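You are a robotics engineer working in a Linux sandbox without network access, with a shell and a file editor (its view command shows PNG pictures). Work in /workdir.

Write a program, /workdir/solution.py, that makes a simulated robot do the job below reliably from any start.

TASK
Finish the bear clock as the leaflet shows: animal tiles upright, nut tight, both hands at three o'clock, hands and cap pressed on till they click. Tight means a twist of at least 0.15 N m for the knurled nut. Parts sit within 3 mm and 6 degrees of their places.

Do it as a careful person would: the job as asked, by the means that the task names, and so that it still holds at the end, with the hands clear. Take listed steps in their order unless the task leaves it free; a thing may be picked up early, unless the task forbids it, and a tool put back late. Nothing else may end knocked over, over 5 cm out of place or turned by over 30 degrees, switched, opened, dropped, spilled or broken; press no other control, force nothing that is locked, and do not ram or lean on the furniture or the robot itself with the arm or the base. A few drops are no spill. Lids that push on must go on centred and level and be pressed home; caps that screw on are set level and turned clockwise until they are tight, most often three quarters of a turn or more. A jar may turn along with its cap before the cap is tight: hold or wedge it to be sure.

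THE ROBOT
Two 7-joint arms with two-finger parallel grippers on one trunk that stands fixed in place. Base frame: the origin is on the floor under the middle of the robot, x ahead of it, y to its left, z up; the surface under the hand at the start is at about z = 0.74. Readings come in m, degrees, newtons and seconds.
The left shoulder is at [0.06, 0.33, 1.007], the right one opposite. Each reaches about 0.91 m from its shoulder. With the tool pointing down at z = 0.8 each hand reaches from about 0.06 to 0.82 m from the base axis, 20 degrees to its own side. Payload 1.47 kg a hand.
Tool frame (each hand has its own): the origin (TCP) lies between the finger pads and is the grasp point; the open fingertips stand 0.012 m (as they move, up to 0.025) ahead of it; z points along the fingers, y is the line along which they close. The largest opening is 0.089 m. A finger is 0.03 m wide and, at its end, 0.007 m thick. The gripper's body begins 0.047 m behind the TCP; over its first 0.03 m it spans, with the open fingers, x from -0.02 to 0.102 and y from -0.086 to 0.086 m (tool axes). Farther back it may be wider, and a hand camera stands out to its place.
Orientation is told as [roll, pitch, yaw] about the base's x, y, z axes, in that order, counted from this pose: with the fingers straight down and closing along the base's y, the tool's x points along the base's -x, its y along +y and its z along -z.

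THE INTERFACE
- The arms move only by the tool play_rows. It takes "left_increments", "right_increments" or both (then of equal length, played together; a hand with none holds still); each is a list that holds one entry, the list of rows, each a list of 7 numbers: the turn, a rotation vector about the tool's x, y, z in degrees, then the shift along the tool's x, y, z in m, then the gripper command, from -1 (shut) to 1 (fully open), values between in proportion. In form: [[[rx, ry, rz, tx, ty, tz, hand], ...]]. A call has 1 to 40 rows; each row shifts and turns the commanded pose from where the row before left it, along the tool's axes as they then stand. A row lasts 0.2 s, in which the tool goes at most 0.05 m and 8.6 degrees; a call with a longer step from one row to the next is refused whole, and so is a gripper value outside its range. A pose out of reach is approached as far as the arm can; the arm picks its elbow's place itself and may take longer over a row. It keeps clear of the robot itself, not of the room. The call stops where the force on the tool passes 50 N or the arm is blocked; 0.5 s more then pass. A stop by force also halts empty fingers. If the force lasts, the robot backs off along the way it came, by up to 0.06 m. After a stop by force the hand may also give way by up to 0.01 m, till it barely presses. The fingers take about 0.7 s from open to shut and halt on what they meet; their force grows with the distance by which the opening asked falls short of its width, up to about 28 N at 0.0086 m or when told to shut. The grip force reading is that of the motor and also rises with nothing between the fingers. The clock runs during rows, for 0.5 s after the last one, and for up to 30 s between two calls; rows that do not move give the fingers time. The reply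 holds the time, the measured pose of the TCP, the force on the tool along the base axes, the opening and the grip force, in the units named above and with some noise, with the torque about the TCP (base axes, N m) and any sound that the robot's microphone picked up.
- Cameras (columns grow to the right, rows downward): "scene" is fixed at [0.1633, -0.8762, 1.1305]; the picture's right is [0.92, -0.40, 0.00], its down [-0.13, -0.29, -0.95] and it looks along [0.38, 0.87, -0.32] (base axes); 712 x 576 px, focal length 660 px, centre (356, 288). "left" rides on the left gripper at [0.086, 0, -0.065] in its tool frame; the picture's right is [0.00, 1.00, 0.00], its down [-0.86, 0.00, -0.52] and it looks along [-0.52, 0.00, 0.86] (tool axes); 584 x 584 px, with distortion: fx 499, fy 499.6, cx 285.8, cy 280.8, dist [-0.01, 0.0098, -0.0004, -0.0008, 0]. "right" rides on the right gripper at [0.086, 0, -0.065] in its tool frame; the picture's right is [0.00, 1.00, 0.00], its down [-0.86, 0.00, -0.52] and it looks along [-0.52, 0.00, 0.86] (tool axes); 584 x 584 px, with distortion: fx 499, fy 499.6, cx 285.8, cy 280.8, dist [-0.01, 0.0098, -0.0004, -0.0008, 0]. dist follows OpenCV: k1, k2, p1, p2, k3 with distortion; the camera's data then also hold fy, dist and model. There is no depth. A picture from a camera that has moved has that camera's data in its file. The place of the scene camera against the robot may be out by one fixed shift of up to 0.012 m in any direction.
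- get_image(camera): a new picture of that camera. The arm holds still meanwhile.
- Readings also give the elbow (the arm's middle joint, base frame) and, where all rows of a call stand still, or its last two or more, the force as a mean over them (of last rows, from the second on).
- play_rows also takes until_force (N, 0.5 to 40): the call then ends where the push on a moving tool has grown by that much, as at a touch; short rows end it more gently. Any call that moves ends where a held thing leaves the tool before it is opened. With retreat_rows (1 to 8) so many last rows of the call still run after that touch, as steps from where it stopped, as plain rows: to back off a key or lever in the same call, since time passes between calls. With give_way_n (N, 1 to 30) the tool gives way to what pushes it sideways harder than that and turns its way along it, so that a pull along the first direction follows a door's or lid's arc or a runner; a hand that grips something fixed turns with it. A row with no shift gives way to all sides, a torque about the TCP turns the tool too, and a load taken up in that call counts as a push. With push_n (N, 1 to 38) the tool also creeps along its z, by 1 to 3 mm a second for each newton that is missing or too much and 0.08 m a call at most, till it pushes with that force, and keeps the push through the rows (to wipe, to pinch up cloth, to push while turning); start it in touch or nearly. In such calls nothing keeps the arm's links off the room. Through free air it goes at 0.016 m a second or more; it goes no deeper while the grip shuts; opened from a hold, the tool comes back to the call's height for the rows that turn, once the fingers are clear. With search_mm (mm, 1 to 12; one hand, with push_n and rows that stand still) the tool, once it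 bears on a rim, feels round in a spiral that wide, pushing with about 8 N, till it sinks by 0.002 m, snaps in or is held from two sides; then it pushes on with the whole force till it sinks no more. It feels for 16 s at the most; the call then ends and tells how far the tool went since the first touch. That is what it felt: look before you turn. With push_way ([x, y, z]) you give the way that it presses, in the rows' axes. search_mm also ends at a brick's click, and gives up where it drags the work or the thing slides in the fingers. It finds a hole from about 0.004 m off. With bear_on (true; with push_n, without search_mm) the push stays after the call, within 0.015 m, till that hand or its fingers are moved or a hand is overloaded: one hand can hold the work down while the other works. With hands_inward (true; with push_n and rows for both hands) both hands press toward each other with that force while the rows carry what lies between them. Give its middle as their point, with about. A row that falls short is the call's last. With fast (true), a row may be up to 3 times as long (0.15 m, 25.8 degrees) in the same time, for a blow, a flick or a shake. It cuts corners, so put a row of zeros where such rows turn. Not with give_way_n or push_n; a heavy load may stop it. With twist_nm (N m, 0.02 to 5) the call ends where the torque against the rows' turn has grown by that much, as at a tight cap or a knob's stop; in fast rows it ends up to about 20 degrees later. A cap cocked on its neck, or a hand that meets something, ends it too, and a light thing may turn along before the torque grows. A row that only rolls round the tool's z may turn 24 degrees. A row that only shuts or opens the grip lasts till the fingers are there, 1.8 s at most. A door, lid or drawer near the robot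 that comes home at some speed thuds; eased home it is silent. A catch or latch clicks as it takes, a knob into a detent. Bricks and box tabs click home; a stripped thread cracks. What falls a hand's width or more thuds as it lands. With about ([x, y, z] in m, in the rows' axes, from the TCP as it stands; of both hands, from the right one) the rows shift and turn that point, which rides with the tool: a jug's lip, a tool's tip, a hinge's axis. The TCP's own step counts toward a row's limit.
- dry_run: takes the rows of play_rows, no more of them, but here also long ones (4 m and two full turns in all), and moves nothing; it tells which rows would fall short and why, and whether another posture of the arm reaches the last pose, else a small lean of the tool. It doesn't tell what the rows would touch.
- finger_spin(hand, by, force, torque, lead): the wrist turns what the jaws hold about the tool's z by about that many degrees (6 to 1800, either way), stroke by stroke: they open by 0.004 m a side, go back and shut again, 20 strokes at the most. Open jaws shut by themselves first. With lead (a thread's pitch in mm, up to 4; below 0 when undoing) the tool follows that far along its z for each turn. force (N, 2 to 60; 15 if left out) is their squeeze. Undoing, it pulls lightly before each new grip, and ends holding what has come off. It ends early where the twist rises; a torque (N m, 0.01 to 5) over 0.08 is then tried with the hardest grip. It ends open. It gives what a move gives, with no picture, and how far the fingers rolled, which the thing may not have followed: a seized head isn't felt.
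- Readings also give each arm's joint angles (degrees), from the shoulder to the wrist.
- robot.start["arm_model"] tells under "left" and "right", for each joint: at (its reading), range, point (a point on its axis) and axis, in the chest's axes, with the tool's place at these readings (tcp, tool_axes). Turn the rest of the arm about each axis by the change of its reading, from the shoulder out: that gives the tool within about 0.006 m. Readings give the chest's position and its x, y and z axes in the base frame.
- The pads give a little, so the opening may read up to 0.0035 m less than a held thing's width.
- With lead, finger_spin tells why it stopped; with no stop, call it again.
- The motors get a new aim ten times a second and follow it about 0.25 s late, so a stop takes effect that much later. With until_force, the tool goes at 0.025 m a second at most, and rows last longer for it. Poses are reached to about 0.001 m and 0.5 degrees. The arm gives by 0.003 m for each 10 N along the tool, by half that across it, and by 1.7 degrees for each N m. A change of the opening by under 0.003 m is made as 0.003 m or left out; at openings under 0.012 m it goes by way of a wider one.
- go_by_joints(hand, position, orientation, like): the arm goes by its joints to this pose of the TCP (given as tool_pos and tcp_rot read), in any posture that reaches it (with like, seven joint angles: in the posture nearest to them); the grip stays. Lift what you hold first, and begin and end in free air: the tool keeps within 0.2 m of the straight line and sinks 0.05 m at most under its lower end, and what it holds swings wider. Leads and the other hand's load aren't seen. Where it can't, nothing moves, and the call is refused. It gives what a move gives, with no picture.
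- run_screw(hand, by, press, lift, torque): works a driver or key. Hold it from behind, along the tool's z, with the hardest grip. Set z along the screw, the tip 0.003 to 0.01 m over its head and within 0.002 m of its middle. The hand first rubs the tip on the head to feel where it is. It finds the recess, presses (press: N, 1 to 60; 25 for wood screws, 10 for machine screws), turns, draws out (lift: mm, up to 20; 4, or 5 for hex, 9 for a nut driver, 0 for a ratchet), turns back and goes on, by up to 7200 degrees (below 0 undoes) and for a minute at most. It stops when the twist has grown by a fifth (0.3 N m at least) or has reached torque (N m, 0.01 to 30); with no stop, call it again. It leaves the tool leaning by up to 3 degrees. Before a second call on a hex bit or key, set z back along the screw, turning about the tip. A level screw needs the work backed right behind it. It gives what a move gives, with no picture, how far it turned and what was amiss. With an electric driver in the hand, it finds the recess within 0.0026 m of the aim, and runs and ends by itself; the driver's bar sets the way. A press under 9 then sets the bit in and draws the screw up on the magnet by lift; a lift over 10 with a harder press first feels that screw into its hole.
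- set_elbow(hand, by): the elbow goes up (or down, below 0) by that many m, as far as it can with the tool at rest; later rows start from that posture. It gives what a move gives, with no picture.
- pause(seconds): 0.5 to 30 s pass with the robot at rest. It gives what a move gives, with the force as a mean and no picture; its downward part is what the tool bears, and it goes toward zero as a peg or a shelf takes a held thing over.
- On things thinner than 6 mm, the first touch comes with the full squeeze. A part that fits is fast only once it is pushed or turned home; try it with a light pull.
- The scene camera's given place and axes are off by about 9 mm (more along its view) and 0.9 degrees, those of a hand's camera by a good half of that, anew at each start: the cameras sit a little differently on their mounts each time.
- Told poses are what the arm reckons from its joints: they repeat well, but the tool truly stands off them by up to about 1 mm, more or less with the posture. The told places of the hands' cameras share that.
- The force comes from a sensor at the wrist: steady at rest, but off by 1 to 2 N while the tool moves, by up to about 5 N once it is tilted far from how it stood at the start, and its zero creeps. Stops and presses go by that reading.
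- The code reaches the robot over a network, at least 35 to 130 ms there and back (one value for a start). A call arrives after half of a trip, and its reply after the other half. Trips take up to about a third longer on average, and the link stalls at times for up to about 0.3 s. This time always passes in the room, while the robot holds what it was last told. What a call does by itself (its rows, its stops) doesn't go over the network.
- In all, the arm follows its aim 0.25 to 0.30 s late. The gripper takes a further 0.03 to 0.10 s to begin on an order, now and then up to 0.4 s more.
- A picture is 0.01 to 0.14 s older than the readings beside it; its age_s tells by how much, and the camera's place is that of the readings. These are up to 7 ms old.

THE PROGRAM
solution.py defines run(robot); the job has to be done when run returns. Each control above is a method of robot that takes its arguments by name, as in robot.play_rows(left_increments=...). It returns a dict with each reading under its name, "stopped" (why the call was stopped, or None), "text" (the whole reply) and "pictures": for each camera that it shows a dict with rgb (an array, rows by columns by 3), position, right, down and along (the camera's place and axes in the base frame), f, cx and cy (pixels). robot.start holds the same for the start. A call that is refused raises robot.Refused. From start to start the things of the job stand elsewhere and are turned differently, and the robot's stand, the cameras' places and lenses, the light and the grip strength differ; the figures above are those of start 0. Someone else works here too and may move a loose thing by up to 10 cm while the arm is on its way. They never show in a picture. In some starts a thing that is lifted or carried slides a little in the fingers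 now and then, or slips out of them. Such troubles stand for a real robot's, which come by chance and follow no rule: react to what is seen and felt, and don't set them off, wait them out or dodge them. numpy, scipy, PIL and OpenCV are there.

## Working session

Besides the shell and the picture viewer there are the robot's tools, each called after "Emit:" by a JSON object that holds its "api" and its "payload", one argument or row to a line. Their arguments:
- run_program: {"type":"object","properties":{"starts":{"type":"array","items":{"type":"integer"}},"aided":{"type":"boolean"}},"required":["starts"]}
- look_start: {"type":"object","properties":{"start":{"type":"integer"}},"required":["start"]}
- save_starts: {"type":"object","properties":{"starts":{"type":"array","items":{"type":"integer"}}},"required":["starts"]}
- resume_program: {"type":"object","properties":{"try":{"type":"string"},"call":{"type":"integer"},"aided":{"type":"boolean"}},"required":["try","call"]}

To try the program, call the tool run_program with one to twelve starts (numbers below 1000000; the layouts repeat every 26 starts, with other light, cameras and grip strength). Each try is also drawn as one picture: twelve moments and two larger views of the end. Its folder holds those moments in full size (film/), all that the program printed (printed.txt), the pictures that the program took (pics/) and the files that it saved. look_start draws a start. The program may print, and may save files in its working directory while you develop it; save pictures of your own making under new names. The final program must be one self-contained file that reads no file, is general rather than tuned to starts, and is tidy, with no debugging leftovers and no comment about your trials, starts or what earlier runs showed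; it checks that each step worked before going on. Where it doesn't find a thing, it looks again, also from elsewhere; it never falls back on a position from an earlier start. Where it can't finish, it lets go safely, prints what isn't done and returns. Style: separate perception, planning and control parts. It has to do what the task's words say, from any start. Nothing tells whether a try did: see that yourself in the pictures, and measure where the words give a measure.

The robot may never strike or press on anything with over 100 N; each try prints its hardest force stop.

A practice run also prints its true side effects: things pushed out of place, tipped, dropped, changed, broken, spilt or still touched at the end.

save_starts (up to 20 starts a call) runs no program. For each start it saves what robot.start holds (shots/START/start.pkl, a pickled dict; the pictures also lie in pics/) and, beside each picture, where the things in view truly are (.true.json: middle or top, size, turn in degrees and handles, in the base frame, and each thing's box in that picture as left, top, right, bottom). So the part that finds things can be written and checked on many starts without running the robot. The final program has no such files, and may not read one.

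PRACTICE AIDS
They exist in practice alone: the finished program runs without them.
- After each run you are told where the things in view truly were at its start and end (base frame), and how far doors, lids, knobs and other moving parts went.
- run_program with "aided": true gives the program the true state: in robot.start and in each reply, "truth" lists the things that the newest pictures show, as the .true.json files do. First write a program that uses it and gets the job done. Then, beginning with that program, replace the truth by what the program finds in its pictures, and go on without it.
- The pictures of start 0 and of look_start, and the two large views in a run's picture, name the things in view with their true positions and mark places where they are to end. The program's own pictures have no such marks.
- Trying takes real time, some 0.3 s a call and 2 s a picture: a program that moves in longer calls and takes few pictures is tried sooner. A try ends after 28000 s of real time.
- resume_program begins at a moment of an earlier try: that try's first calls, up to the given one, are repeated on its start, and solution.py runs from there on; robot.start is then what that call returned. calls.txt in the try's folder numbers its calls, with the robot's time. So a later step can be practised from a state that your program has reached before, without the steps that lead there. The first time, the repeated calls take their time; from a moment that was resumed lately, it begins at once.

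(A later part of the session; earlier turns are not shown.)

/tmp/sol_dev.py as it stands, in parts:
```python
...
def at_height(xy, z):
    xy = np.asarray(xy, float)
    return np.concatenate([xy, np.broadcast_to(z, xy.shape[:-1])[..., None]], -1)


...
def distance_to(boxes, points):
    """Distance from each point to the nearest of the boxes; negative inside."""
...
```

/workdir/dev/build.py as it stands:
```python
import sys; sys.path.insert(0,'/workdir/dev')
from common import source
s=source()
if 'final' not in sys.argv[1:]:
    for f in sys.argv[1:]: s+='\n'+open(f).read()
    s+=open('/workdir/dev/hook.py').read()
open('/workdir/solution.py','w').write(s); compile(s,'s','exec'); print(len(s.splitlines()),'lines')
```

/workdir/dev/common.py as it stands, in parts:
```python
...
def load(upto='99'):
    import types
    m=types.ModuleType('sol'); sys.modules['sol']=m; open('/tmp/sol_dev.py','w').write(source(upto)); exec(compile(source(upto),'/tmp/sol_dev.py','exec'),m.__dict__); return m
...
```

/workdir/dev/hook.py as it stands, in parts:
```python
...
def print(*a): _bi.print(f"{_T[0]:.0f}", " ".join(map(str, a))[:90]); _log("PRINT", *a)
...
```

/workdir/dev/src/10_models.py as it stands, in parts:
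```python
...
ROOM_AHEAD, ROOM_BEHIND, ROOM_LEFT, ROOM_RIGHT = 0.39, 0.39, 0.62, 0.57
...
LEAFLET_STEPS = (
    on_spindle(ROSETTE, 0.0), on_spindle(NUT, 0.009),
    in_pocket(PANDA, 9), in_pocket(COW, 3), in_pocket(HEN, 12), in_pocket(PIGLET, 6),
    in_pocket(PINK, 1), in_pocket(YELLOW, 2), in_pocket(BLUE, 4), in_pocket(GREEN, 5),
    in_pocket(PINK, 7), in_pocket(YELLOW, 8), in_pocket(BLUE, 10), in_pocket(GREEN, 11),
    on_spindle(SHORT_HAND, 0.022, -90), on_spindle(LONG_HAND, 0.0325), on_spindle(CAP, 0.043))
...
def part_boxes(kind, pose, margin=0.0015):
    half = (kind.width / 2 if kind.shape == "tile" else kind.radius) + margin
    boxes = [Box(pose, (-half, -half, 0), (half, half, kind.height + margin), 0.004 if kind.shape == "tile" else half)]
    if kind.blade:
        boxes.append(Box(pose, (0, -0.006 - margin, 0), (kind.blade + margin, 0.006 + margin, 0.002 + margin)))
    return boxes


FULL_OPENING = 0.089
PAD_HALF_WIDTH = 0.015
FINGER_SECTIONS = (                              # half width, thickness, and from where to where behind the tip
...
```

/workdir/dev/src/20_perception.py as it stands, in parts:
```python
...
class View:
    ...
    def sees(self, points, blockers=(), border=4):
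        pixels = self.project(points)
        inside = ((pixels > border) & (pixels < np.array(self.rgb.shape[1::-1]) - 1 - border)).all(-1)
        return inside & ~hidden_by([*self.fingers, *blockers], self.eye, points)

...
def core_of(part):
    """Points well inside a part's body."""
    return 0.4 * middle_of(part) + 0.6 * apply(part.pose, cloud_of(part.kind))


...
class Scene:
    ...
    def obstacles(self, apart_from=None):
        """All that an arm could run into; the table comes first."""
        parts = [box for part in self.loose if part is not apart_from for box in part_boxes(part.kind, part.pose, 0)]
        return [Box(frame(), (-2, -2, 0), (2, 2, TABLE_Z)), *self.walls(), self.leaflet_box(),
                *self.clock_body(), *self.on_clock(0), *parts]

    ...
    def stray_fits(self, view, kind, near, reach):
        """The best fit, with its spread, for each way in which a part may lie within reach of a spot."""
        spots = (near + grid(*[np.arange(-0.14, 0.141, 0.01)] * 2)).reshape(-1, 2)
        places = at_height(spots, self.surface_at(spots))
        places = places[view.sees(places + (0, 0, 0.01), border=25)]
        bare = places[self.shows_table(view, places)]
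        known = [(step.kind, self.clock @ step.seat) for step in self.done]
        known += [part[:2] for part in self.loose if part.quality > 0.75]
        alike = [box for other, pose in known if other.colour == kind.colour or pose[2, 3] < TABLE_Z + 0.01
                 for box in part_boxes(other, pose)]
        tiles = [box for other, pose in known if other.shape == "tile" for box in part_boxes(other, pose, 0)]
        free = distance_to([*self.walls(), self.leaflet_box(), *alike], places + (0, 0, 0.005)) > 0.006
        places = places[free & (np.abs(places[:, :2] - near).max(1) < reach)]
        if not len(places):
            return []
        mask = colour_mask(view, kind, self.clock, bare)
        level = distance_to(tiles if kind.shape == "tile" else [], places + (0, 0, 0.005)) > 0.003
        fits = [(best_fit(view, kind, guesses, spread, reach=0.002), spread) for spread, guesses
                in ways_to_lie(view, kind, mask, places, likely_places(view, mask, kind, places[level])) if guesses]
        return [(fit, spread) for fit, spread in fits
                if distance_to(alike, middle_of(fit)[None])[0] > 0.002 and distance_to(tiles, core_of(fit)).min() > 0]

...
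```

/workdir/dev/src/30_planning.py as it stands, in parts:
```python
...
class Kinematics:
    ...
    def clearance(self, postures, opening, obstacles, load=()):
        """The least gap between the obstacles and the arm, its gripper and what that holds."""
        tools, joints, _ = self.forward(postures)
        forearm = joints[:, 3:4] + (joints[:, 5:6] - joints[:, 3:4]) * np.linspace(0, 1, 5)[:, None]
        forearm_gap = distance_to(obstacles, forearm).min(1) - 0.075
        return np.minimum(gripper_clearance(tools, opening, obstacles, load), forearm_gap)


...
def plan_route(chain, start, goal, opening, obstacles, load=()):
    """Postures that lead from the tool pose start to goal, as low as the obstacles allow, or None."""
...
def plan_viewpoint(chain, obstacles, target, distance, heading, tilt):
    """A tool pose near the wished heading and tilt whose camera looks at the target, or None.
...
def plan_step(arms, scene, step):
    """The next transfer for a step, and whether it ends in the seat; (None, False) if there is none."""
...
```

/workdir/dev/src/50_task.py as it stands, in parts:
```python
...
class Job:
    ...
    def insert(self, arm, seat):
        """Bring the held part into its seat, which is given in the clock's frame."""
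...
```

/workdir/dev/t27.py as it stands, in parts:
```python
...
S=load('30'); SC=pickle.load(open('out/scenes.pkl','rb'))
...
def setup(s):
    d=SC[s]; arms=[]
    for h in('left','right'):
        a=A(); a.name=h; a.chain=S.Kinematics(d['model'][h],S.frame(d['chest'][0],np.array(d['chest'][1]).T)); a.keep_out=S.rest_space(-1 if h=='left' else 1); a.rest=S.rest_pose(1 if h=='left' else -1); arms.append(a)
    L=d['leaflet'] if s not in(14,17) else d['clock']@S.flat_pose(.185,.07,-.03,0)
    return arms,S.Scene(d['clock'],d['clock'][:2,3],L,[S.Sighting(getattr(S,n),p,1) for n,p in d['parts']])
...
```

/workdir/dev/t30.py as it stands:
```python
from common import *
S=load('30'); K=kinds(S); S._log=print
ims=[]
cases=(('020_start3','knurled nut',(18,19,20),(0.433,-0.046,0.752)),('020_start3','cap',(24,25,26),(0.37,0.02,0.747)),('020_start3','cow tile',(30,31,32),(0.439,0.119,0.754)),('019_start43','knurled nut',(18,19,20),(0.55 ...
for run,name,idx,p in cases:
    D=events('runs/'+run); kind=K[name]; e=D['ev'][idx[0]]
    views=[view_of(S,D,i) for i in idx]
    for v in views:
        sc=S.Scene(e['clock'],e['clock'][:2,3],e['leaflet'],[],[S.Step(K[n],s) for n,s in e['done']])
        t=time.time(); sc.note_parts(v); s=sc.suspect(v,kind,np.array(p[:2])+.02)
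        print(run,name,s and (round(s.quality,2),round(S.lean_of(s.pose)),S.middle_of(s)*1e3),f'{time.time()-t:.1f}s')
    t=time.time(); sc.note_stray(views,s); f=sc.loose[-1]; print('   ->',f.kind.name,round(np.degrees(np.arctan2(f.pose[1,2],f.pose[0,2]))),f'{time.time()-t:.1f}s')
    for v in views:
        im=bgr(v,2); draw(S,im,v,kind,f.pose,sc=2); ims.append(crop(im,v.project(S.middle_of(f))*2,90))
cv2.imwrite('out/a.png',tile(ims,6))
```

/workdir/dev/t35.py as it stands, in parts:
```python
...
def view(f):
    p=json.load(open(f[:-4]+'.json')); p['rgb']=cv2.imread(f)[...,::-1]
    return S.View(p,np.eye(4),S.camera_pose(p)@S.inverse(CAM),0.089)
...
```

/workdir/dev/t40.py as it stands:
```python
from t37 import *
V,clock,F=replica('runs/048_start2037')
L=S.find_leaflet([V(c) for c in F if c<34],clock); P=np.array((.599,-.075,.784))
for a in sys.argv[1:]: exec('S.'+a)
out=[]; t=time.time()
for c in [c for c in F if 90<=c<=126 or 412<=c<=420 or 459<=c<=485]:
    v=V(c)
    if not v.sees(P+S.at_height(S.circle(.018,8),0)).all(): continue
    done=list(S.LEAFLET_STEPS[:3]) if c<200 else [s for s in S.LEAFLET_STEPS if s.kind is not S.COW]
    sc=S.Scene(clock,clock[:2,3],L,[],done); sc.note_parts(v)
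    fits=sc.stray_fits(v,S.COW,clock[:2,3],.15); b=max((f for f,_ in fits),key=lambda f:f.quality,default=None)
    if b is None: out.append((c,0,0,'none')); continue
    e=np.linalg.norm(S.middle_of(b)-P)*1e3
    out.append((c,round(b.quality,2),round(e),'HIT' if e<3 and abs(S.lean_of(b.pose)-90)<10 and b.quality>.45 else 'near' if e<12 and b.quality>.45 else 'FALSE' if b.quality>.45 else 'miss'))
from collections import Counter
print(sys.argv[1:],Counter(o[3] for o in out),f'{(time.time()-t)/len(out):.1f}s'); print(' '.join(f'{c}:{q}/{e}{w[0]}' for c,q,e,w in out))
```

View /workdir/out/a.png

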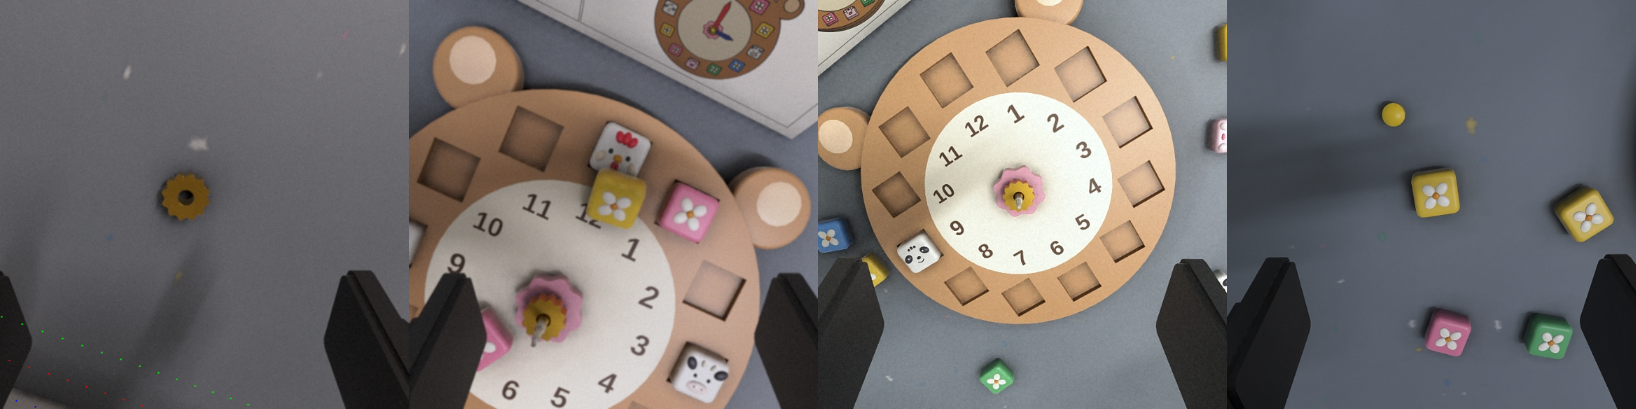

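```bash
cd /workdir; python - <<'EOF'
import cv2,numpy as np,json,glob
f='runs/050_start45/pics/000_scene.png'; p=json.load(open(f[:-4]+'.json'))
R=np.array([p['right'],p['down'],p['along']]); o=np.array(p['position'])
def pr(x): l=R@(np.array(x)-o); return (int(p['cx']+p['f']*l[0]/l[2]),int(p['cy']+p['f']*l[1]/l[2]))
ims=[]
for g in ('04_114s','11_1080s'):
    im=cv2.imread(f'runs/050_start45/film/{g}.png'); print(im.shape)
    im=cv2.resize(im,(cv2.imread(f).shape[1],cv2.imread(f).shape[0]))
    P=[(0.29,0.423,1.162),(0.321,0.416,1.12),(0.636,0.43,0.964),(0.699,0.375,0.875),(0.698,0.254,0.785)]
    for a,b in zip(P,P[1:]): cv2.line(im,pr(a),pr(b),(0,0,255),1)
    ims.append(im)
cv2.imwrite('out/a.png',np.hstack(ims))
EOF
grep -E "#(220|221|222) " runs/050_start45/log.txt | cut -c1-200; grep -E "^ *329.5|^ *32[0-9]\.[0-9] #" runs/021_start14/log.txt | cut -c1-200; python - <<'EOF'
import sys; sys.path.insert(0,'/workdir/dev')
from t27 import *
for s in (14,3,9,19):
    arms,sc=setup(s); print(s,sc.clock[:2,3]*1e3, arms[0].chain.shoulder)
EOF
```

```text
(400, 640, 3)
(400, 640, 3)
 599.8 #220 l play_r 1  [503.6 230.  766.5] F [-0.1, 0.5, 0.5] Mz -0.01 w 0.0287 J [ 12  18   1 132   0  30 -76]  
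 603.3 #221 l play_r 16  [698.  251.1 788.6] F [-0.2, 0.8, 0.6] Mz 0.03 w 0.0287 J [ -22   58   20   74   39   67 -120] {'the left forearm leant on something, up to 26 N': '', 'stops so far': 1} stopp
 604.4 #222 l play_r 3  [694.6 248.5 792.8] F [-0.1, 0.6, 0.8] Mz 0.02 w 0.0287 J [ -22   57   21   75   39   68 -119] {'the left forearm leant on something, up to 30 N': '', 'stops so far': 2} stoppe
 320.5 #161 l play_r 1  [672.5 282.4 766.7] F [-0.3, -0.2, -0.3] Mz 0.02 w 0.0288 J [  3  42   1  91  -1  47 -85]  
 324.1 #162 l play_r 15  [692.8 303.6 788. ] F [-0.5, -0.9, 0.0] Mz 0.11 w 0.0288 J [ -30   61   25   72   34   70 -122]  
 324.1 #163 picture 54 left pose-aim [ 0.05 -0.15  0.    0.11  0.   -0.04]
 327.3 #164 l play_r 12 {'until_force': 3} [693.2 303.6 768.2] F [-1.1, -0.6, 2.7] Mz 0.07 w 0.0288 J [ -30   62   25   72   34   68 -123]  
 328.3 #165 l play_r 1  [693.3 303.4 766.5] F [0.0, -0.6, 1.0] Mz 0.09 w 0.0396 J [ -30   62   25   72   34   68 -123]  
 329.5 #166 l play_r 3  [692.7 303.3 810.7] F [0.0, -1.0, 0.1] Mz 0.05 w 0.04 J [ -31   57   26   74   34   70 -121]  
14 [607. -63.] [0.06 0.33 1.01]
3 [611. -47.] [0.06 0.33 1.01]
9 [627. -39.] [0.06 0.33 1.01]
19 [673. -89.] [0.06 0.33 1.01]
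```

View /workdir/out/a.png

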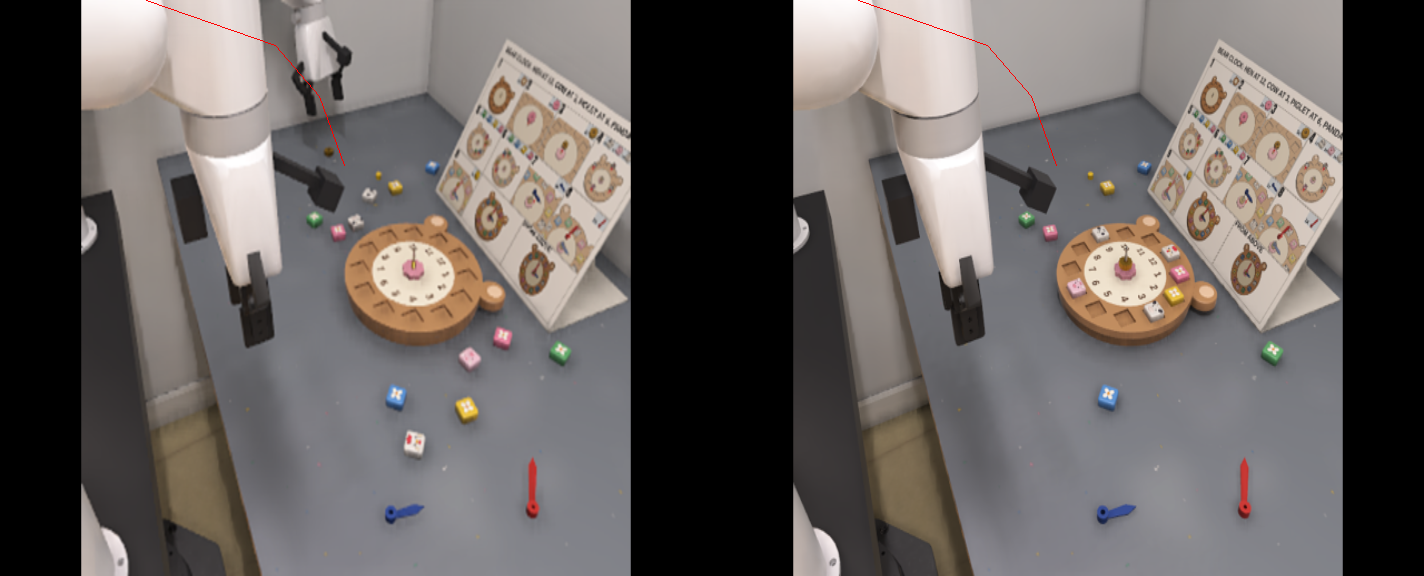

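```bash
cd /workdir; python - <<'EOF'
p='dev/src/30_planning.py'; s=open(p).read()
s=s.replace("forearm_gap = distance_to(obstacles, forearm).min(1) - 0.075","forearm_gap = distance_to(obstacles, forearm).min(1) - FOREARM_RADIUS")
open(p,'w').write(s)
p='dev/src/10_models.py'; s=open(p).read()
s=s.replace('''FULL_OPENING = 0.089
''','''FOREARM_RADIUS = 0.125                           # with the housings of the elbow and the wrist
FULL_OPENING = 0.089
''')
open(p,'w').write(s)
p='dev/src/20_perception.py'; s=open(p).read()
s=s.replace('''        tiles = [box for other, pose in known if other.shape == "tile" for box in part_boxes(other, pose, 0)]
''','''        solid = [box for other, pose in known if "tile" in (kind.shape, other.shape) for box in part_boxes(other, pose, 0)]
''')
s=s.replace('distance_to(tiles if kind.shape == "tile" else [], places','distance_to(solid if kind.shape == "tile" else [], places').replace('distance_to(tiles, core_of(fit))','distance_to(solid, core_of(fit))')
s=s.replace('''        places = places[view.sees(places + (0, 0, 0.01), border=25)]
''','''        places = places[view.sees(places + (0, 0, 0.01), border=25) & (spots[:, 0] > self.middle[0] - ROOM_BEHIND)]
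''')
open(p,'w').write(s)
EOF
cat > dev/t47.py <<'EOF'
from t27 import *
from itertools import product
for s in range(int(sys.argv[1]),26,2):
    res={}
    for R in (.075,.125):
        S.FOREARM_RADIUS=R; arms,sc=setup(s); row=[]; nv=0
        for a in arms:
            side=np.sign(a.rest[1,3]); ob=[*sc.obstacles(),a.keep_out]
            vs=[(sc.clock[:3,3],*x) for x in ((0.42, 0, 28), (0.30, 115, 5), (0.28, 0, 10), (0.30, -115, 5))]
            vs+=[(S.at_height(sc.middle+d,S.TABLE_Z),.36,0,28) for d in [(-0.17, 0.16 * side), (0.14, 0.32 * side), (-0.10, 0.38 * side)]]
            vs+=[(S.at_height(sc.middle+d,S.TABLE_Z),.34,0,15) for d in product((-0.27, -0.05, 0.2),(0.21*side,0.44*side))]
            for v in vs:
                p=S.plan_viewpoint(a.chain,ob,*v)
                nv+= p is None or S.plan_route(a.chain,a.rest,p,.089,ob) is None or S.plan_route(a.chain,p,a.rest,.089,ob) is None
        for st in S.LEAFLET_STEPS:
            p,seats=S.plan_step(arms,sc,st)
            if p: row.append((round(float(p.cost),1),seats)); sc.loose=[o for o in sc.loose if o is not p.part]
            else: row.append(None)
            sc.done.append(st)
        res[R]=row,nv
    a,b=res.values()
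    print(s,'views lost',a[1],b[1],'changed',[(S.LEAFLET_STEPS[i].kind.name,x,y) for i,(x,y) in enumerate(zip(a[0],b[0])) if x!=y and (not x or not y or abs(x[0]-y[0])>.25 or x[1]!=y[1])],flush=True)
EOF
export OMP_NUM_THREADS=1; (python dev/t47.py 0 > /tmp/a.txt 2>&1 &  python dev/t47.py 1 > /tmp/b.txt 2>&1; wait); cat /tmp/a.txt /tmp/b.txt
```

```text
0 views lost 0 0 changed []
2 views lost 0 0 changed []
4 views lost 0 0 changed []
6 views lost 0 0 changed []
8 views lost 0 0 changed []
10 views lost 0 0 changed []
12 views lost 0 0 changed []
14 views lost 0 0 changed []
16 views lost 0 0 changed []
18 views lost 0 0 changed []
20 views lost 0 0 changed []
22 views lost 0 0 changed []
24 views lost 0 0 changed []
1 views lost 0 0 changed []
3 views lost 0 0 changed []
5 views lost 0 0 changed []
7 views lost 0 0 changed []
9 views lost 0 0 changed []
11 views lost 0 0 changed []
13 views lost 0 0 changed []
15 views lost 0 0 changed []
17 views lost 0 0 changed []
19 views lost 0 0 changed []
21 views lost 0 0 changed []
23 views lost 0 0 changed []
25 views lost 0 0 changed []
```

```bash
cd /workdir; export OMP_NUM_THREADS=1; cat dev/t28.py | tail -n +12 | cut -c1-200; (python dev/t43.py 0 70 > /tmp/a.txt 2>&1 &  (python dev/t40.py; python dev/t30.py) > /tmp/b.txt 2>&1; wait); cat /tmp/a.txt /tmp/b.txt | cut -c1-330
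```

```text
    for _ in range(200):
        goal=(sc.clock@st.seat)[:2,3]
        if mode=='slip': xy=part.pose[:2,3]+(goal-part.pose[:2,3])*rng.uniform(0,1)+rng.normal(0,.01,2); yaw=rng.uniform(0,360)
        else: a=rng.uniform(0,6.3); xy=part.pose[:2,3]+rng.uniform(.03,.1)*np.array([np.cos(a),np.sin(a)]); yaw=S.yaw_of(part.pose)
        pose=S.flat_pose(*xy,float(sc.surface_at(xy)) if mode=='slip' else S.TABLE_Z,yaw)
        if S.distance_to(sc.obstacles()[1:],S.apply(pose,S.load_points(part.kind,np.eye(4)))+(0,0,.001)).min()>(0 if mode=='slip' else .003): break
    part=part._replace(pose=pose); sc.loose.append(part)
    t=time.time(); plan,final=S.plan_step(arms,sc,st)
    r='NOPLAN' if plan is None else routes(plan,sc,.055 if final and st.kind.shape!='tile' else .02) or 'ok'
    cnt[r,str(mode)]+=1
    if r not in('ok','joints '): print(s,mode,part.kind.name,xy,xy-sc.middle,'z %.2f'%pose[2,3],r,plan and (plan.arm.name,plan.target[:2,3],round(plan.cost,1)),'room %.3f'%S.distance_to(sc.obstacles(p
print(cnt)
runs/049_start14 ('right', np.float64(0.9), array([-0.  , -0.17, -0.98]), array([ 0.5 , -0.25,  0.75])) 1.4s
runs/049_start14 ('right', np.float64(0.7), array([-0., -0., -1.]), array([ 0.5 , -0.25,  0.75])) 1.6s
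runs/049_start2021 ('right', np.float64(0.8), array([-0.,  0., -1.]), array([ 0.5 , -0.23,  0.75])) 1.3s
runs/049_start2037 ('right', np.float64(0.8), array([-0., -0., -1.]), array([ 0.5 , -0.23,  0.75])) 1.3s
[('dial 180 right', 10), ('dial 90 clear', 4), ('dial 90 right', 10), ('ring 180 clear', 1), ('ring 180 right', 7), ('ring 90 clear', 4), ('ring 90 right', 8), ('table 180 NONE', 1), ('table 180 right', 8), ('table 90 NONE', 2), ('table 90 clear', 4), ('table 90 right', 11)]
[] Counter({'HIT': 20, 'miss': 1}) 5.9s
90:0.72/1H 92:0.75/1H 96:0.77/1H 100:0.7/1H 102:0.74/1H 104:0.69/1H 106:0.77/1H 108:0.8/0H 110:0.83/1H 114:0.81/1H 120:0.87/1H 122:0.76/1H 124:0.87/1H 412:0.84/1H 414:0.39/10m 416:0.73/1H 420:0.77/1H 461:0.89/1H 479:0.87/1H 481:0.76/1H 483:0.88/1H
020_start3 knurled nut (0.97, 90, array([433.48, -46.56, 752.61])) 3.2s
020_start3 knurled nut (0.82, 90, array([433.13, -45.88, 752.48])) 2.7s
020_start3 knurled nut (0.84, 90, array([432.8 , -46.36, 752.57])) 2.9s
   -> knurled nut -133 7.6s
020_start3 cap (0.67, 0, array([347.76,  -8.97, 746.5 ])) 0.7s
020_start3 cap (0.75, 0, array([347.64, -10.73, 746.5 ])) 0.7s
020_start3 cap (0.67, 0, array([348.9 ,  -9.82, 746.51])) 0.7s
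   -> cap 56 2.4s
020_start3 cow tile (0.9, 91, array([439.87, 119.13, 754.62])) 6.1s
020_start3 cow tile (0.83, 88, array([439.91, 119.5 , 754.4 ])) 6.1s
020_start3 cow tile (0.81, 89, array([439.26, 119.36, 754.57])) 6.6s
   -> cow tile 165 7.3s
019_start43 knurled nut (0.66, 90, array([559.28, 250.95, 752.51])) 3.0s
019_start43 knurled nut (0.72, 95, array([558.51, 250.26, 752.43])) 2.7s
019_start43 knurled nut (0.51, 0, array([559.95, 257.29, 746.  ])) 0.7s
   -> knurled nut 79 7.6s
020_start14 knurled nut (0.93, 90, array([432.51,  -4.71, 752.56])) 3.3s
020_start14 knurled nut (0.56, 89, array([430.69,  -7.43, 752.58])) 2.8s
020_start14 knurled nut (0.63, 90, array([432.7 ,  -5.  , 752.53])) 2.7s
   -> knurled nut -120 7.8s
```

```bash
cd /workdir; export OMP_NUM_THREADS=1; sed 's/^rng=/S.FOREARM_RADIUS=float(sys.argv[3])\nrng=/' dev/t28.py > dev/t48.py; (timeout 550 python dev/t48.py 5 500 .075 > /tmp/a.txt 2>&1 &  timeout 550 python dev/t48.py 5 500 .125 > /tmp/b.txt 2>&1; wait); tail -n 12 /tmp/a.txt | cut -c1-200; echo; diff /tmp/a.txt /tmp/b.txt | cut -c1-250
```

```text
12 move rosette [0.94 0.38] [0.31 0.31] z 0.74 NOPLAN None room 0.077 0.5s
0 slip long hand [ 0.64 -0.14] [ 0.   -0.15] z 0.74 NOPLAN None room 0.011 7.3s
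23 slip long hand [ 0.69 -0.08] [ 0.01 -0.04] z 0.77 NOPLAN None room 0.010 6.3s
Counter({('ok', 'slip'): 253, ('ok', 'move'): 233, ('joints ', 'move'): 4, ('NOPLAN', 'slip'): 2, ('NOPLAN', 'move'): 1, ('joints ', 'slip'): 1})

2,4c2,4
< 0 slip long hand [ 0.64 -0.14] [ 0.   -0.15] z 0.74 NOPLAN None room 0.011 7.3s
< 23 slip long hand [ 0.69 -0.08] [ 0.01 -0.04] z 0.77 NOPLAN None room 0.010 6.3s
< Counter({('ok', 'slip'): 253, ('ok', 'move'): 233, ('joints ', 'move'): 4, ('NOPLAN', 'slip'): 2, ('NOPLAN', 'move'): 1, ('joints ', 'slip'): 1})
---
> 0 slip long hand [ 0.64 -0.14] [ 0.   -0.15] z 0.74 NOPLAN None room 0.011 7.2s
> 23 slip long hand [ 0.69 -0.08] [ 0.01 -0.04] z 0.77 NOPLAN None room 0.010 6.4s
> Counter({('ok', 'slip'): 254, ('ok', 'move'): 234, ('joints ', 'move'): 3, ('NOPLAN', 'slip'): 2, ('NOPLAN', 'move'): 1})
```

```bash
cd /workdir; python dev/build.py dev/x7.py
```

```text
2145 lines
```

Emit:
{"api": "run_program", "payload": {
  "starts": [45,19,75,3]
}}

```text
start 45: the program ran to its end; ended at 1026 s after 461 calls; force stops 0; side effects: none; picture: runs/051_start45/film.png
truly, at the start (base frame, m): cow hour tile middle [0.651, 0.107, 0.747], turned -174.0 degrees; flower tile middle [0.545, -0.283, 0.747], turned -45.0 degrees; flower tile middle [0.603, 0.096, 0.747], turned -99.0 degrees; hen hour tile middle [0.535, -0.36, 0.747], turned 50.0 degrees; flower tile middle [0.787, 0.176, 0.747], turned -92.0 degrees; piglet hour tile middle [0.693, -0.276, 0.747], turned 101.0 degrees; flower tile middle [0.571, 0.156, 0.747], turned -72.0 degrees; flower tile middle [0.638, -0.349, 0.747], turned 86.0 degrees; panda hour tile middle [0.718, 0.176, 0.747], turned -139.0 degrees; flower tile middle [0.771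, -0.266, 0.747], turned -49.0 degrees; flower tile middle [0.91, 0.206, 0.747], turned -148.0 degrees; flower tile middle [0.845, -0.332, 0.747], turned -68.0 degrees; rosette middle [0.506, 0.201, 0.744], turned -64.0 degrees; knurled nut middle [0.712, 0.325, 0.746], turned -134.0 degrees; short clock hand middle [0.481, -0.429, 0.745], turned -10.0 degrees; long clock hand middle [0.666, -0.477, 0.745], turned -40.0 degrees
truly, at the end (base frame, m): cow hour tile middle [0.683, -0.197, 0.772], turned -90.0 degrees; flower tile middle [0.545, -0.283, 0.747], turned -45.0 degrees; flower tile middle [0.603, 0.096, 0.747], turned -99.0 degrees; hen hour tile middle [0.788, -0.092, 0.772], turned -90.0 degrees; flower tile middle [0.787, 0.176, 0.747], turned -92.0 degrees; piglet hour tile middle [0.578, -0.092, 0.772], turned -90.0 degrees; flower tile middle [0.571, 0.156, 0.747], turned -72.0 degrees; flower tile middle [0.735, -0.183, 0.772], turned 90.0 degrees; panda hour tile middle [0.683, 0.014, 0.772], turned -90.0 degrees; flower tile middle [0.774, -0.144, 0.772], turned 90.0 degrees; flower tile middle [0.91, 0.206, 0.747], turned -148.0 degrees; flower tile middle [0.845, -0.332, 0.747], turned -68.0 degrees; rosette middle [0.683, -0.091, 0.774], turned -45.0 degrees; knurled nut middle [0.683, -0.092, 0.785], turned 124.0 degrees; short clock hand middle [0.481, -0.429, 0.745], turned -10.0 degrees; long clock hand middle [0.666, -0.478, 0.745], turned -40.0 degrees
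76 rosette: the fingers closed to 0 mm
138 dropped knurled nut
154   stray lean 0 q 0.92 z 776
201   stray lean 0 q 0.9 z 746
370 knurled nut DONE
391 dropped panda tile
416   stray lean 89 q 0.72 z 785
465 panda tile DONE
487 dropped cow tile
513   stray lean 179 q 0.97 z 776
559   stray lean 91 q 0.93 z 755
618 cow tile DONE
634 dropped hen tile
655   stray lean 91 q 0.77 z 785
712 hen tile DONE
730 dropped piglet tile
759   stray lean 91 q 0.78 z 784
813 piglet tile DONE
831 dropped pink flower tile
850   stray lean 91 q 0.85 z 784
902 pink flower tile DONE
918 dropped yellow flower tile
939   stray lean 89 q 0.91 z 784
939   clearing True
979   stray lean 89 q 0.91 z 754
1023 yellow flower tile DONE
1026 Not done: blue flower tile, green flower tile, pink flower tile, yellow flower tile, blue 
sim time 1026.2 calls 461

start 19: the program ran to its end; ended at 1010 s after 460 calls; force stops 0; side effects: none; picture: runs/051_start19/film.png
truly, at the start (base frame, m): cow hour tile middle [0.651, 0.107, 0.747], turned -174.0 degrees; flower tile middle [0.545, -0.283, 0.747], turned -45.0 degrees; flower tile middle [0.603, 0.096, 0.747], turned -99.0 degrees; hen hour tile middle [0.535, -0.36, 0.747], turned 50.0 degrees; flower tile middle [0.787, 0.176, 0.747], turned -92.0 degrees; piglet hour tile middle [0.693, -0.276, 0.747], turned 101.0 degrees; flower tile middle [0.571, 0.156, 0.747], turned -72.0 degrees; flower tile middle [0.638, -0.349, 0.747], turned 86.0 degrees; panda hour tile middle [0.718, 0.176, 0.747], turned -139.0 degrees; flower tile middle [0.771, -0.266, 0.747], turned -49.0 degrees; flower tile middle [0.91, 0.206, 0.747], turned -148.0 degrees; flower tile middle [0.845, -0.332, 0.747], turned -68.0 degrees; rosette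 middle [0.506, 0.201, 0.744], turned -64.0 degrees; knurled nut middle [0.712, 0.325, 0.746], turned -134.0 degrees; short clock hand middle [0.481, -0.429, 0.745], turned -10.0 degrees; long clock hand middle [0.666, -0.477, 0.745], turned -40.0 degrees
truly, at the end (base frame, m): cow hour tile middle [0.683, -0.197, 0.772], turned -90.0 degrees; flower tile middle [0.545, -0.283, 0.747], turned -45.0 degrees; flower tile middle [0.603, 0.096, 0.747], turned -99.0 degrees; hen hour tile middle [0.788, -0.091, 0.772], turned -90.0 degrees; flower tile middle [0.787, 0.176, 0.747], turned -92.0 degrees; piglet hour tile middle [0.578, -0.092, 0.772], turned -90.0 degrees; flower tile middle [0.571, 0.156, 0.747], turned -72.0 degrees; flower tile middle [0.736, -0.183, 0.772], turned 90.0 degrees; panda hour tile middle [0.683, 0.013, 0.772], turned -90.0 degrees; flower tile middle [0.774, -0.144, 0.772], turned 90.0 degrees; flower tile middle [0.91, 0.206, 0.747], turned -148.0 degrees; flower tile middle [0.845, -0.332, 0.747], turned -68.0 degrees; rosette middle [0.683, -0.091, 0.774], turned -90.0 degrees; knurled nut middle [0.683, -0.092, 0.785], turned 38.0 degrees; short clock hand middle [0.481, -0.429, 0.745], turned -10.0 degrees; long clock hand middle [0.666, -0.477, 0.745], turned -40.0 degrees
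106 dropped knurled nut
123   stray lean 25 q 0.87 z 775
169   stray lean 0 q 0.85 z 746
348 knurled nut DONE
368 dropped panda tile
388   stray lean 90 q 0.69 z 785
432   stray lean 175 q 0.57 z 753
488 panda tile DONE
509 dropped cow tile
528   stray lean 91 q 0.77 z 784
528   clearing True
575   stray lean 91 q 0.9 z 755
634 cow tile DONE
650 dropped hen tile
670   stray lean 89 q 0.63 z 784
670   clearing True
718   stray lean 89 q 0.93 z 755
766 hen tile DONE
780 dropped piglet tile
800   stray lean 89 q 0.89 z 785
848 piglet tile DONE
862 dropped pink flower tile
881   stray lean 91 q 0.9 z 784
932 pink flower tile DONE
947 dropped yellow flower tile
966   stray lean 88 q 0.84 z 784
1007 yellow flower tile DONE
1010 Not done: blue flower tile, green flower tile, pink flower tile, yellow flower tile, blue 
sim time 1010.1 calls 460

start 75: the program ran to its end; ended at 1029 s after 467 calls; force stops 0; side effects: none; picture: runs/051_start75/film.png
truly, at the start (base frame, m): cow hour tile middle [0.57, 0.123, 0.747], turned -85.0 degrees; flower tile middle [0.566, -0.213, 0.747], turned -170.0 degrees; flower tile middle [0.529, 0.203, 0.747], turned 134.0 degrees; hen hour tile middle [0.462, -0.334, 0.747], turned -176.0 degrees; flower tile middle [0.804, 0.153, 0.747], turned -88.0 degrees; piglet hour tile middle [0.654, -0.254, 0.747], turned -82.0 degrees; flower tile middle [0.634, 0.158, 0.747], turned -108.0 degrees; flower tile middle [0.586, -0.339, 0.747], turned 6.0 degrees; panda hour tile middle [0.738, 0.147, 0.747], turned -60.0 degrees; flower tile middle [0.74, -0.261, 0.747], turned 109.0 degrees; flower tile middle [0.766, 0.251, 0.747], turned -131.0 degrees; flower tile middle [0.802, -0.315, 0.747], turned 26.0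 degrees; rosette middle [0.672, 0.287, 0.744], turned -58.0 degrees; knurled nut middle [0.832, 0.383, 0.746], turned 109.0 degrees; short clock hand middle [0.579, -0.451, 0.745], turned 34.0 degrees; long clock hand middle [0.667, -0.449, 0.745], turned -6.0 degrees
truly, at the end (base frame, m): cow hour tile middle [0.683, -0.147, 0.772], turned -90.0 degrees; flower tile middle [0.566, -0.213, 0.747], turned -170.0 degrees; flower tile middle [0.773, -0.094, 0.772], turned 90.0 degrees; hen hour tile middle [0.787, -0.042, 0.772], turned -90.0 degrees; flower tile middle [0.804, 0.153, 0.747], turned -88.0 degrees; piglet hour tile middle [0.578, -0.042, 0.772], turned -90.0 degrees; flower tile middle [0.634, 0.158, 0.747], turned -108.0 degrees; flower tile middle [0.735, -0.132, 0.772], turned 0.0 degrees; panda hour tile middle [0.682, 0.063, 0.772], turned -90.0 degrees; flower tile middle [0.687, 0.224, 0.747], turned 75.0 degrees; flower tile middle [0.766, 0.251, 0.747], turned -131.0 degrees; flower tile middle [0.802, -0.315, 0.747], turned 26.0 degrees; rosette middle [0.683, -0.042, 0.774], turned -90.0 degrees; knurled nut middle [0.682, -0.042, 0.785], turned -24.0 degrees; short clock hand middle [0.579, -0.451, 0.745], turned 34.0 degrees; long clock hand middle [0.667, -0.449, 0.745], turned -6.0 degrees
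99 dropped knurled nut
117   stray lean 0 q 0.88 z 776
300 knurled nut DONE
320 dropped panda tile
339   stray lean 91 q 0.71 z 784
339   clearing True
387   stray lean 91 q 0.88 z 755
437 panda tile DONE
452 dropped cow tile
484   stray lean 89 q 0.68 z 784
484   clearing True
531   stray lean 89 q 0.88 z 754
577 cow tile DONE
595 dropped hen tile
616   stray lean 92 q 0.78 z 785
616   clearing True
662   stray lean 89 q 0.79 z 754
711 hen tile DONE
731 dropped piglet tile
761   stray lean 89 q 0.63 z 785
761   clearing True
800   stray lean 89 q 0.88 z 755
844 piglet tile DONE
860 dropped pink flower tile
878   stray lean 87 q 0.76 z 784
878   clearing True
920   stray lean 89 q 0.77 z 754
966 pink flower tile DONE
982 dropped yellow flower tile
1002   stray lean 0 q 0.96 z 777
1025 yellow flower tile DONE
1028 Not done: blue flower tile, green flower tile, pink flower tile, yellow flower tile, blue 
sim time 1028.5 calls 467

start 3: the program ran to its end; ended at 1158 s after 538 calls; force stops 0; side effects: none; picture: runs/051_start3/film.png
truly, at the start (base frame, m): cow hour tile middle [0.502, 0.13, 0.747], turned -157.0 degrees; flower tile middle [0.503, -0.276, 0.747], turned 141.0 degrees; flower tile middle [0.372, 0.091, 0.747], turned 180.0 degrees; hen hour tile middle [0.575, -0.352, 0.747], turned 163.0 degrees; flower tile middle [0.668, 0.137, 0.747], turned -8.0 degrees; piglet hour tile middle [0.644, -0.217, 0.747], turned -172.0 degrees; flower tile middle [0.564, 0.136, 0.747], turned -153.0 degrees; flower tile middle [0.621, -0.288, 0.747], turned -79.0 degrees; panda hour tile middle [0.728, 0.172, 0.747], turned 101.0 degrees; flower tile middle [0.804, -0.242, 0.747], turned -41.0 degrees; flower tile middle [0.762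, 0.253, 0.747], turned -67.0 degrees; flower tile middle [0.709, -0.249, 0.747], turned -97.0 degrees; rosette middle [0.627, 0.398, 0.744], turned -64.0 degrees; knurled nut middle [0.579, 0.269, 0.746], turned 91.0 degrees; short clock hand middle [0.437, -0.374, 0.745], turned -61.0 degrees; long clock hand middle [0.678, -0.486, 0.745], turned 156.0 degrees
truly, at the end (base frame, m): cow hour tile middle [0.633, -0.147, 0.772], turned -90.0 degrees; flower tile middle [0.503, -0.276, 0.747], turned 141.0 degrees; flower tile middle [0.372, 0.091, 0.747], turned 180.0 degrees; hen hour tile middle [0.738, -0.042, 0.772], turned -90.0 degrees; flower tile middle [0.668, 0.137, 0.747], turned -8.0 degrees; piglet hour tile middle [0.528, -0.042, 0.772], turned -91.0 degrees; flower tile middle [0.564, 0.136, 0.747], turned -153.0 degrees; flower tile middle [0.686, -0.133, 0.772], turned -90.0 degrees; panda hour tile middle [0.633, 0.063, 0.772], turned -90.0 degrees; flower tile middle [0.724, -0.095, 0.772], turned 90.0 degrees; flower tile middle [0.762, 0.253, 0.747], turned -67.0 degrees; flower tile middle [0.709, -0.249, 0.747], turned -97.0 degrees; rosette middle [0.633, -0.043, 0.774], turned -90.0 degrees; knurled nut middle [0.633, -0.042, 0.785], turned 126.0 degrees; short clock hand middle [0.437, -0.374, 0.745], turned -61.0 degrees; long clock hand middle [0.678, -0.486, 0.745], turned 156.0 degrees
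99 dropped knurled nut
116   stray lean 0 q 0.93 z 776
282 knurled nut DONE
302 dropped panda tile
323   stray lean 91 q 0.79 z 785
377 panda tile DONE
396 dropped cow tile
437   stray lean 89 q 0.58 z 785
486 cow tile DONE
502 dropped hen tile
559   stray lean 89 q 0.58 z 784
605   stray lean 179 q 1.0 z 747
650   stray lean 91 q 0.87 z 755
691 hen tile: go_by_joints was refused: it found no way there; nothing moved
766 hen tile DONE
782 dropped piglet tile
811   stray lean 91 q 0.56 z 785
821 piglet tile: it no longer lies as it did
853   stray lean 90 q 0.56 z 785
891   stray lean 179 q 0.97 z 748
932   stray lean 89 q 0.82 z 755
977 piglet tile DONE
994 dropped pink flower tile
1014   stray lean 0 q 0.93 z 777
1036 pink flower tile DONE
1050 dropped yellow flower tile
1070   stray lean 90 q 0.8 z 785
1070   clearing True
1111   stray lean 89 q 0.86 z 755
1154 yellow flower tile DONE
1158 Not done: blue flower tile, green flower tile, pink flower tile, yellow flower tile, blue 
sim time 1158.0 calls 537
```

```bash
cd /workdir; grep -c "leant" runs/051_*/log.txt; grep -B4 "was refused" runs/051_start3/log.txt | cut -c1-200; python dev/build.py final; python dev/lint.py | grep -v "unused local"; diff dev/final_4.py solution.py; awk 'length>120' solution.py
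```

```text
runs/051_start19/log.txt:0
runs/051_start3/log.txt:2
runs/051_start45/log.txt:0
runs/051_start75/log.txt:0
 688.6 #285 l play_r 1  [684.4 244.3 774.7] F [0.3, 0.4, 0.2] Mz 0.04 w 0.0288 J [ 20  63  -2  55 -31  84 129] {'hardest press of base, trunk or arm so far': '48 N', 'stops so far': 2} 
 688.6    BY JOINTS
 690.0 #286 l play_r 3  [684.7 244.6 835.2] F [-0.1, 0.4, -0.1] Mz 0.02 w 0.0288 J [ 21  58  -3  55 -30  88 126] {'hardest press of base, trunk or arm so far': '48 N', 'stops so far': 2} 
 691.1 #287 l go_by_   [685.  244.6 869.9] F [-0.3, 0.5, -0.5] Mz -0.01 w 0.0288 J [ 21  56  -3  52 -30  92 124] {'hardest press of base, trunk or arm so far': '48 N', 'stops so far': 2} 
 691.1 PRINT hen tile: go_by_joints was refused: it found no way there; nothing moved
1992 lines
unused globals ['run']
long lines []
417a418
> FOREARM_RADIUS = 0.125                           # with the housings of the elbow and the wrist
693a695,699
> def core_of(part):
>     """Points well inside a part's body."""
>     return 0.4 * middle_of(part) + 0.6 * apply(part.pose, cloud_of(part.kind))
> 
> 
771c777,778
<     The part stands on its foot, unless `lie` gives another pose on the place.
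---
>     The part stands on its foot, unless `lie` gives another pose on the place. A white tile's colour tells
>     little, so the edges along its outline count as well.
783a791,793
>         if kind.colour == WHITE:
>             inner, outer = (log_colour(sample(view.rgb, pixels + side * band * normals)) for side in (-0.6, 0.6))
>             scores = scores / 2 + np.minimum(np.linalg.norm(inner - outer, axis=-1) / 0.2, 1).mean(1)
880,882c890,899
< def colour_mask(view, kind, table_colour):
<     """From 0 to 1, how much each pixel has a kind's colour."""
<     logs = log_colour(cv2.GaussianBlur(view.rgb, None, 0.7)) - table_colour
---
> DIAL_OVER_TABLE = np.array([0.67, 0.61, 0.48], np.float32)       # the difference of their log colours
> 
> 
> def colour_mask(view, kind, clock, bare):
>     """From 0 to 1, how much each pixel has a kind's colour. `bare` are points at which the table shows."""
>     logs = log_colour(cv2.GaussianBlur(view.rgb, None, 0.7))
>     rim = np.round(view.project(apply(clock, at_height(circle(DIAL_RADIUS, 90), 0)))).astype(np.int32)
>     on_dial = cv2.fillPoly(np.zeros(logs.shape[:2], np.uint8), [rim], 1) > 0
>     dial = np.median(logs[on_dial] if on_dial.any() else logs.reshape(-1, 3), 0)
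>     table = np.median(sample(logs, view.project(bare)), 0) if len(bare) > 30 else dial - DIAL_OVER_TABLE
884,887c901,906
<         return likeness(chroma(logs), kind, least=0.45)
<     tint = cv2.GaussianBlur(chroma(logs), None, 1.5)
<     pale = np.maximum(likeness(tint, kind, least=0.15), np.clip((logs.mean(-1) - 0.1) / 0.2, 0, 1))
<     return pale * (np.linalg.norm(tint, axis=-1) < 0.25)
---
>         return likeness(chroma(logs - table), kind, least=0.45)
>     logs -= np.where(on_dial[..., None], dial, table)
>     tint, light = cv2.GaussianBlur(chroma(logs), None, 1.5), logs.mean(-1)
>     paler = np.maximum(likeness(tint, kind, least=0.15), (light - 0.1) / 0.2)
>     greyer = np.maximum((tint[..., 1] - 0.02) / 0.025, (-light - 0.3) / 0.2)     # a bluer top and darker sides
>     return np.where(on_dial, greyer, paler).clip(0, 1) * (np.linalg.norm(tint, axis=-1) < 0.25)
896c915,916
<     return [frame(places[best]) for best in np.argsort(outer - inner)[:4] if inner[best] - outer[best] > 0.15]
---
>     return [frame(places[best]) for best in np.argsort(outer - inner)[:8] if inner[best] - outer[best] > 0.15]
> 
897a918,919
> def ways_to_lie(view, kind, mask, places, likely):
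>     """For each way in which a part may lie: its spread, and the poses that are worth a try.
899,900c921,922
< def ways_to_lie(view, kind, mask, places):
<     """For each way in which a part may lie near one of the places: its spread, and the poses that are worth a try."""
---
>     Faces are looked for at all the places, outlines at the likely ones.
>     """
904d925
<     likely = likely_places(view, mask, kind, places)
1050c1071
<         places = places[view.sees(places + (0, 0, 0.01), border=25)]
---
>         places = places[view.sees(places + (0, 0, 0.01), border=25) & (spots[:, 0] > self.middle[0] - ROOM_BEHIND)]
1055a1077
>         solid = [box for other, pose in known if "tile" in (kind.shape, other.shape) for box in part_boxes(other, pose, 0)]
1060,1064c1082,1087
<         sample_points = bare if len(bare) > 30 else apply(self.clock, at_height(circle(0.045, 40), 0))
<         mask = colour_mask(view, kind, np.median(log_colour(view.colours_at(sample_points)), 0))
<         fits = [(best_fit(view, kind, guesses, spread, reach=0.002), spread)
<                 for spread, guesses in ways_to_lie(view, kind, mask, places) if guesses]
<         return [(fit, spread) for fit, spread in fits if distance_to(alike, middle_of(fit)[None])[0] > 0.002]
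---
>         mask = colour_mask(view, kind, self.clock, bare)
>         level = distance_to(solid if kind.shape == "tile" else [], places + (0, 0, 0.005)) > 0.003
>         fits = [(best_fit(view, kind, guesses, spread, reach=0.002), spread) for spread, guesses
>                 in ways_to_lie(view, kind, mask, places, likely_places(view, mask, kind, places[level])) if guesses]
>         return [(fit, spread) for fit, spread in fits
>                 if distance_to(alike, middle_of(fit)[None])[0] > 0.002 and distance_to(solid, core_of(fit)).min() > 0]
1185c1208
<         forearm_gap = distance_to(obstacles, forearm).min(1) - 0.075
---
>         forearm_gap = distance_to(obstacles, forearm).min(1) - FOREARM_RADIUS
1371a1395,1396
>         if has_fallen_over(part.pose):                                   # the pads overhang it, and sweep more as they close
>             pick[gripper_clearance(tools, part.kind.width, obstacles) < 0.001] = np.inf
1424a1450,1457
> def footing(scene, part):
>     """The frame in which a fallen part lies: on the surface under it, with x toward its top or along a flat."""
>     spot, on_side = middle_of(part)[:2], lean_of(part.pose) < 135
>     level = max(apply(part.pose, cloud_of(part.kind))[:, 2].min(), scene.surface_at(spot))
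>     heading = np.degrees(np.arctan2(*part.pose[1::-1, 2])) if on_side else yaw_of(part.pose) + part.kind.flats[0]
>     return flat_pose(*spot, level, heading), on_side
> 
> 
1427,1435c1460,1462
<     kind, spot = part.kind, middle_of(part)[:2]
<     under = frame((*spot, max(apply(part.pose, cloud_of(kind))[:, 2].min(), scene.surface_at(spot))))
<     if lean_of(part.pose) < 135:
<         headings, along_pad = [np.degrees(np.arctan2(part.pose[1, 2], part.pose[0, 2]))], -0.009
<         tilts = ((0, 56), (-10, 48), (10, 61), (20, 61))
<     else:
<         headings, along_pad = yaw_of(part.pose) + np.arange(kind.flats[0], 360, kind.flats[1]), 0.0
<         tilts = ((-17, 61),)
<     for first, last in tilts:
---
>     kind, (under, on_side) = part.kind, footing(scene, part)
>     headings, along_pad = ((0,), -0.009) if on_side else (range(0, 360, kind.flats[1]), 0.0)
>     for first, last in ((0, 56), (-10, 48), (10, 61), (20, 61)) if on_side else ((-17, 61),):
1448a1476,1489
> def plan_clearing(arms, scene, part):
>     """A transfer that brings a fallen part, as it lies, to a place on the table where it can be righted, or None."""
>     kind, (under, on_side) = part.kind, footing(scene, part)
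>     others = replace(scene, loose=[other for other in scene.loose if other is not part])
>     places = [free_spot(scene, kind, (0.5, 0.7 * arm.rest[1, 3]), part) for arm in arms]
>     targets = [flat_pose(*place, yaw) @ inverse(under) @ part.pose for place, yaw in product(places, range(-90, 91, 30))]
>     targets = [target for target in targets if plan_righting(arms, others, part._replace(pose=target))]
>     ways = np.array(list(product(range(0, 360, 180 if on_side else kind.flats[1]), ANY_TILT,
>                                  (0.0015, middle_of(part)[2] - under[2, 3] - 0.003), (-0.009, 0, 0.009))))
>     grasps = np.array([inverse(part.pose) @ under @ grasp_pose(kind, *way) for way in ways])
>     awkward = (ways[:, 1] / 35) ** 2 + 30 * np.abs(ways[:, 3])
>     return plan_transfer(arms, scene, part, targets, grasps, awkward) if targets else None
> 
> 
1454c1495
<             return plan_righting(arms, scene, part), False
---
>             return plan_righting(arms, scene, part) or plan_clearing(arms, scene, part), False
1608c1649
< ROUNDS = 2                                       # times through the steps that are left
---
> ROUNDS = 3                                       # times through the steps that are left
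        solid = [box for other, pose in known if "tile" in (kind.shape, other.shape) for box in part_boxes(other, pose, 0)]
        if has_fallen_over(part.pose):                                   # the pads overhang it, and sweep more as they close
    targets = [flat_pose(*place, yaw) @ inverse(under) @ part.pose for place, yaw in product(places, range(-90, 91, 30))]
```

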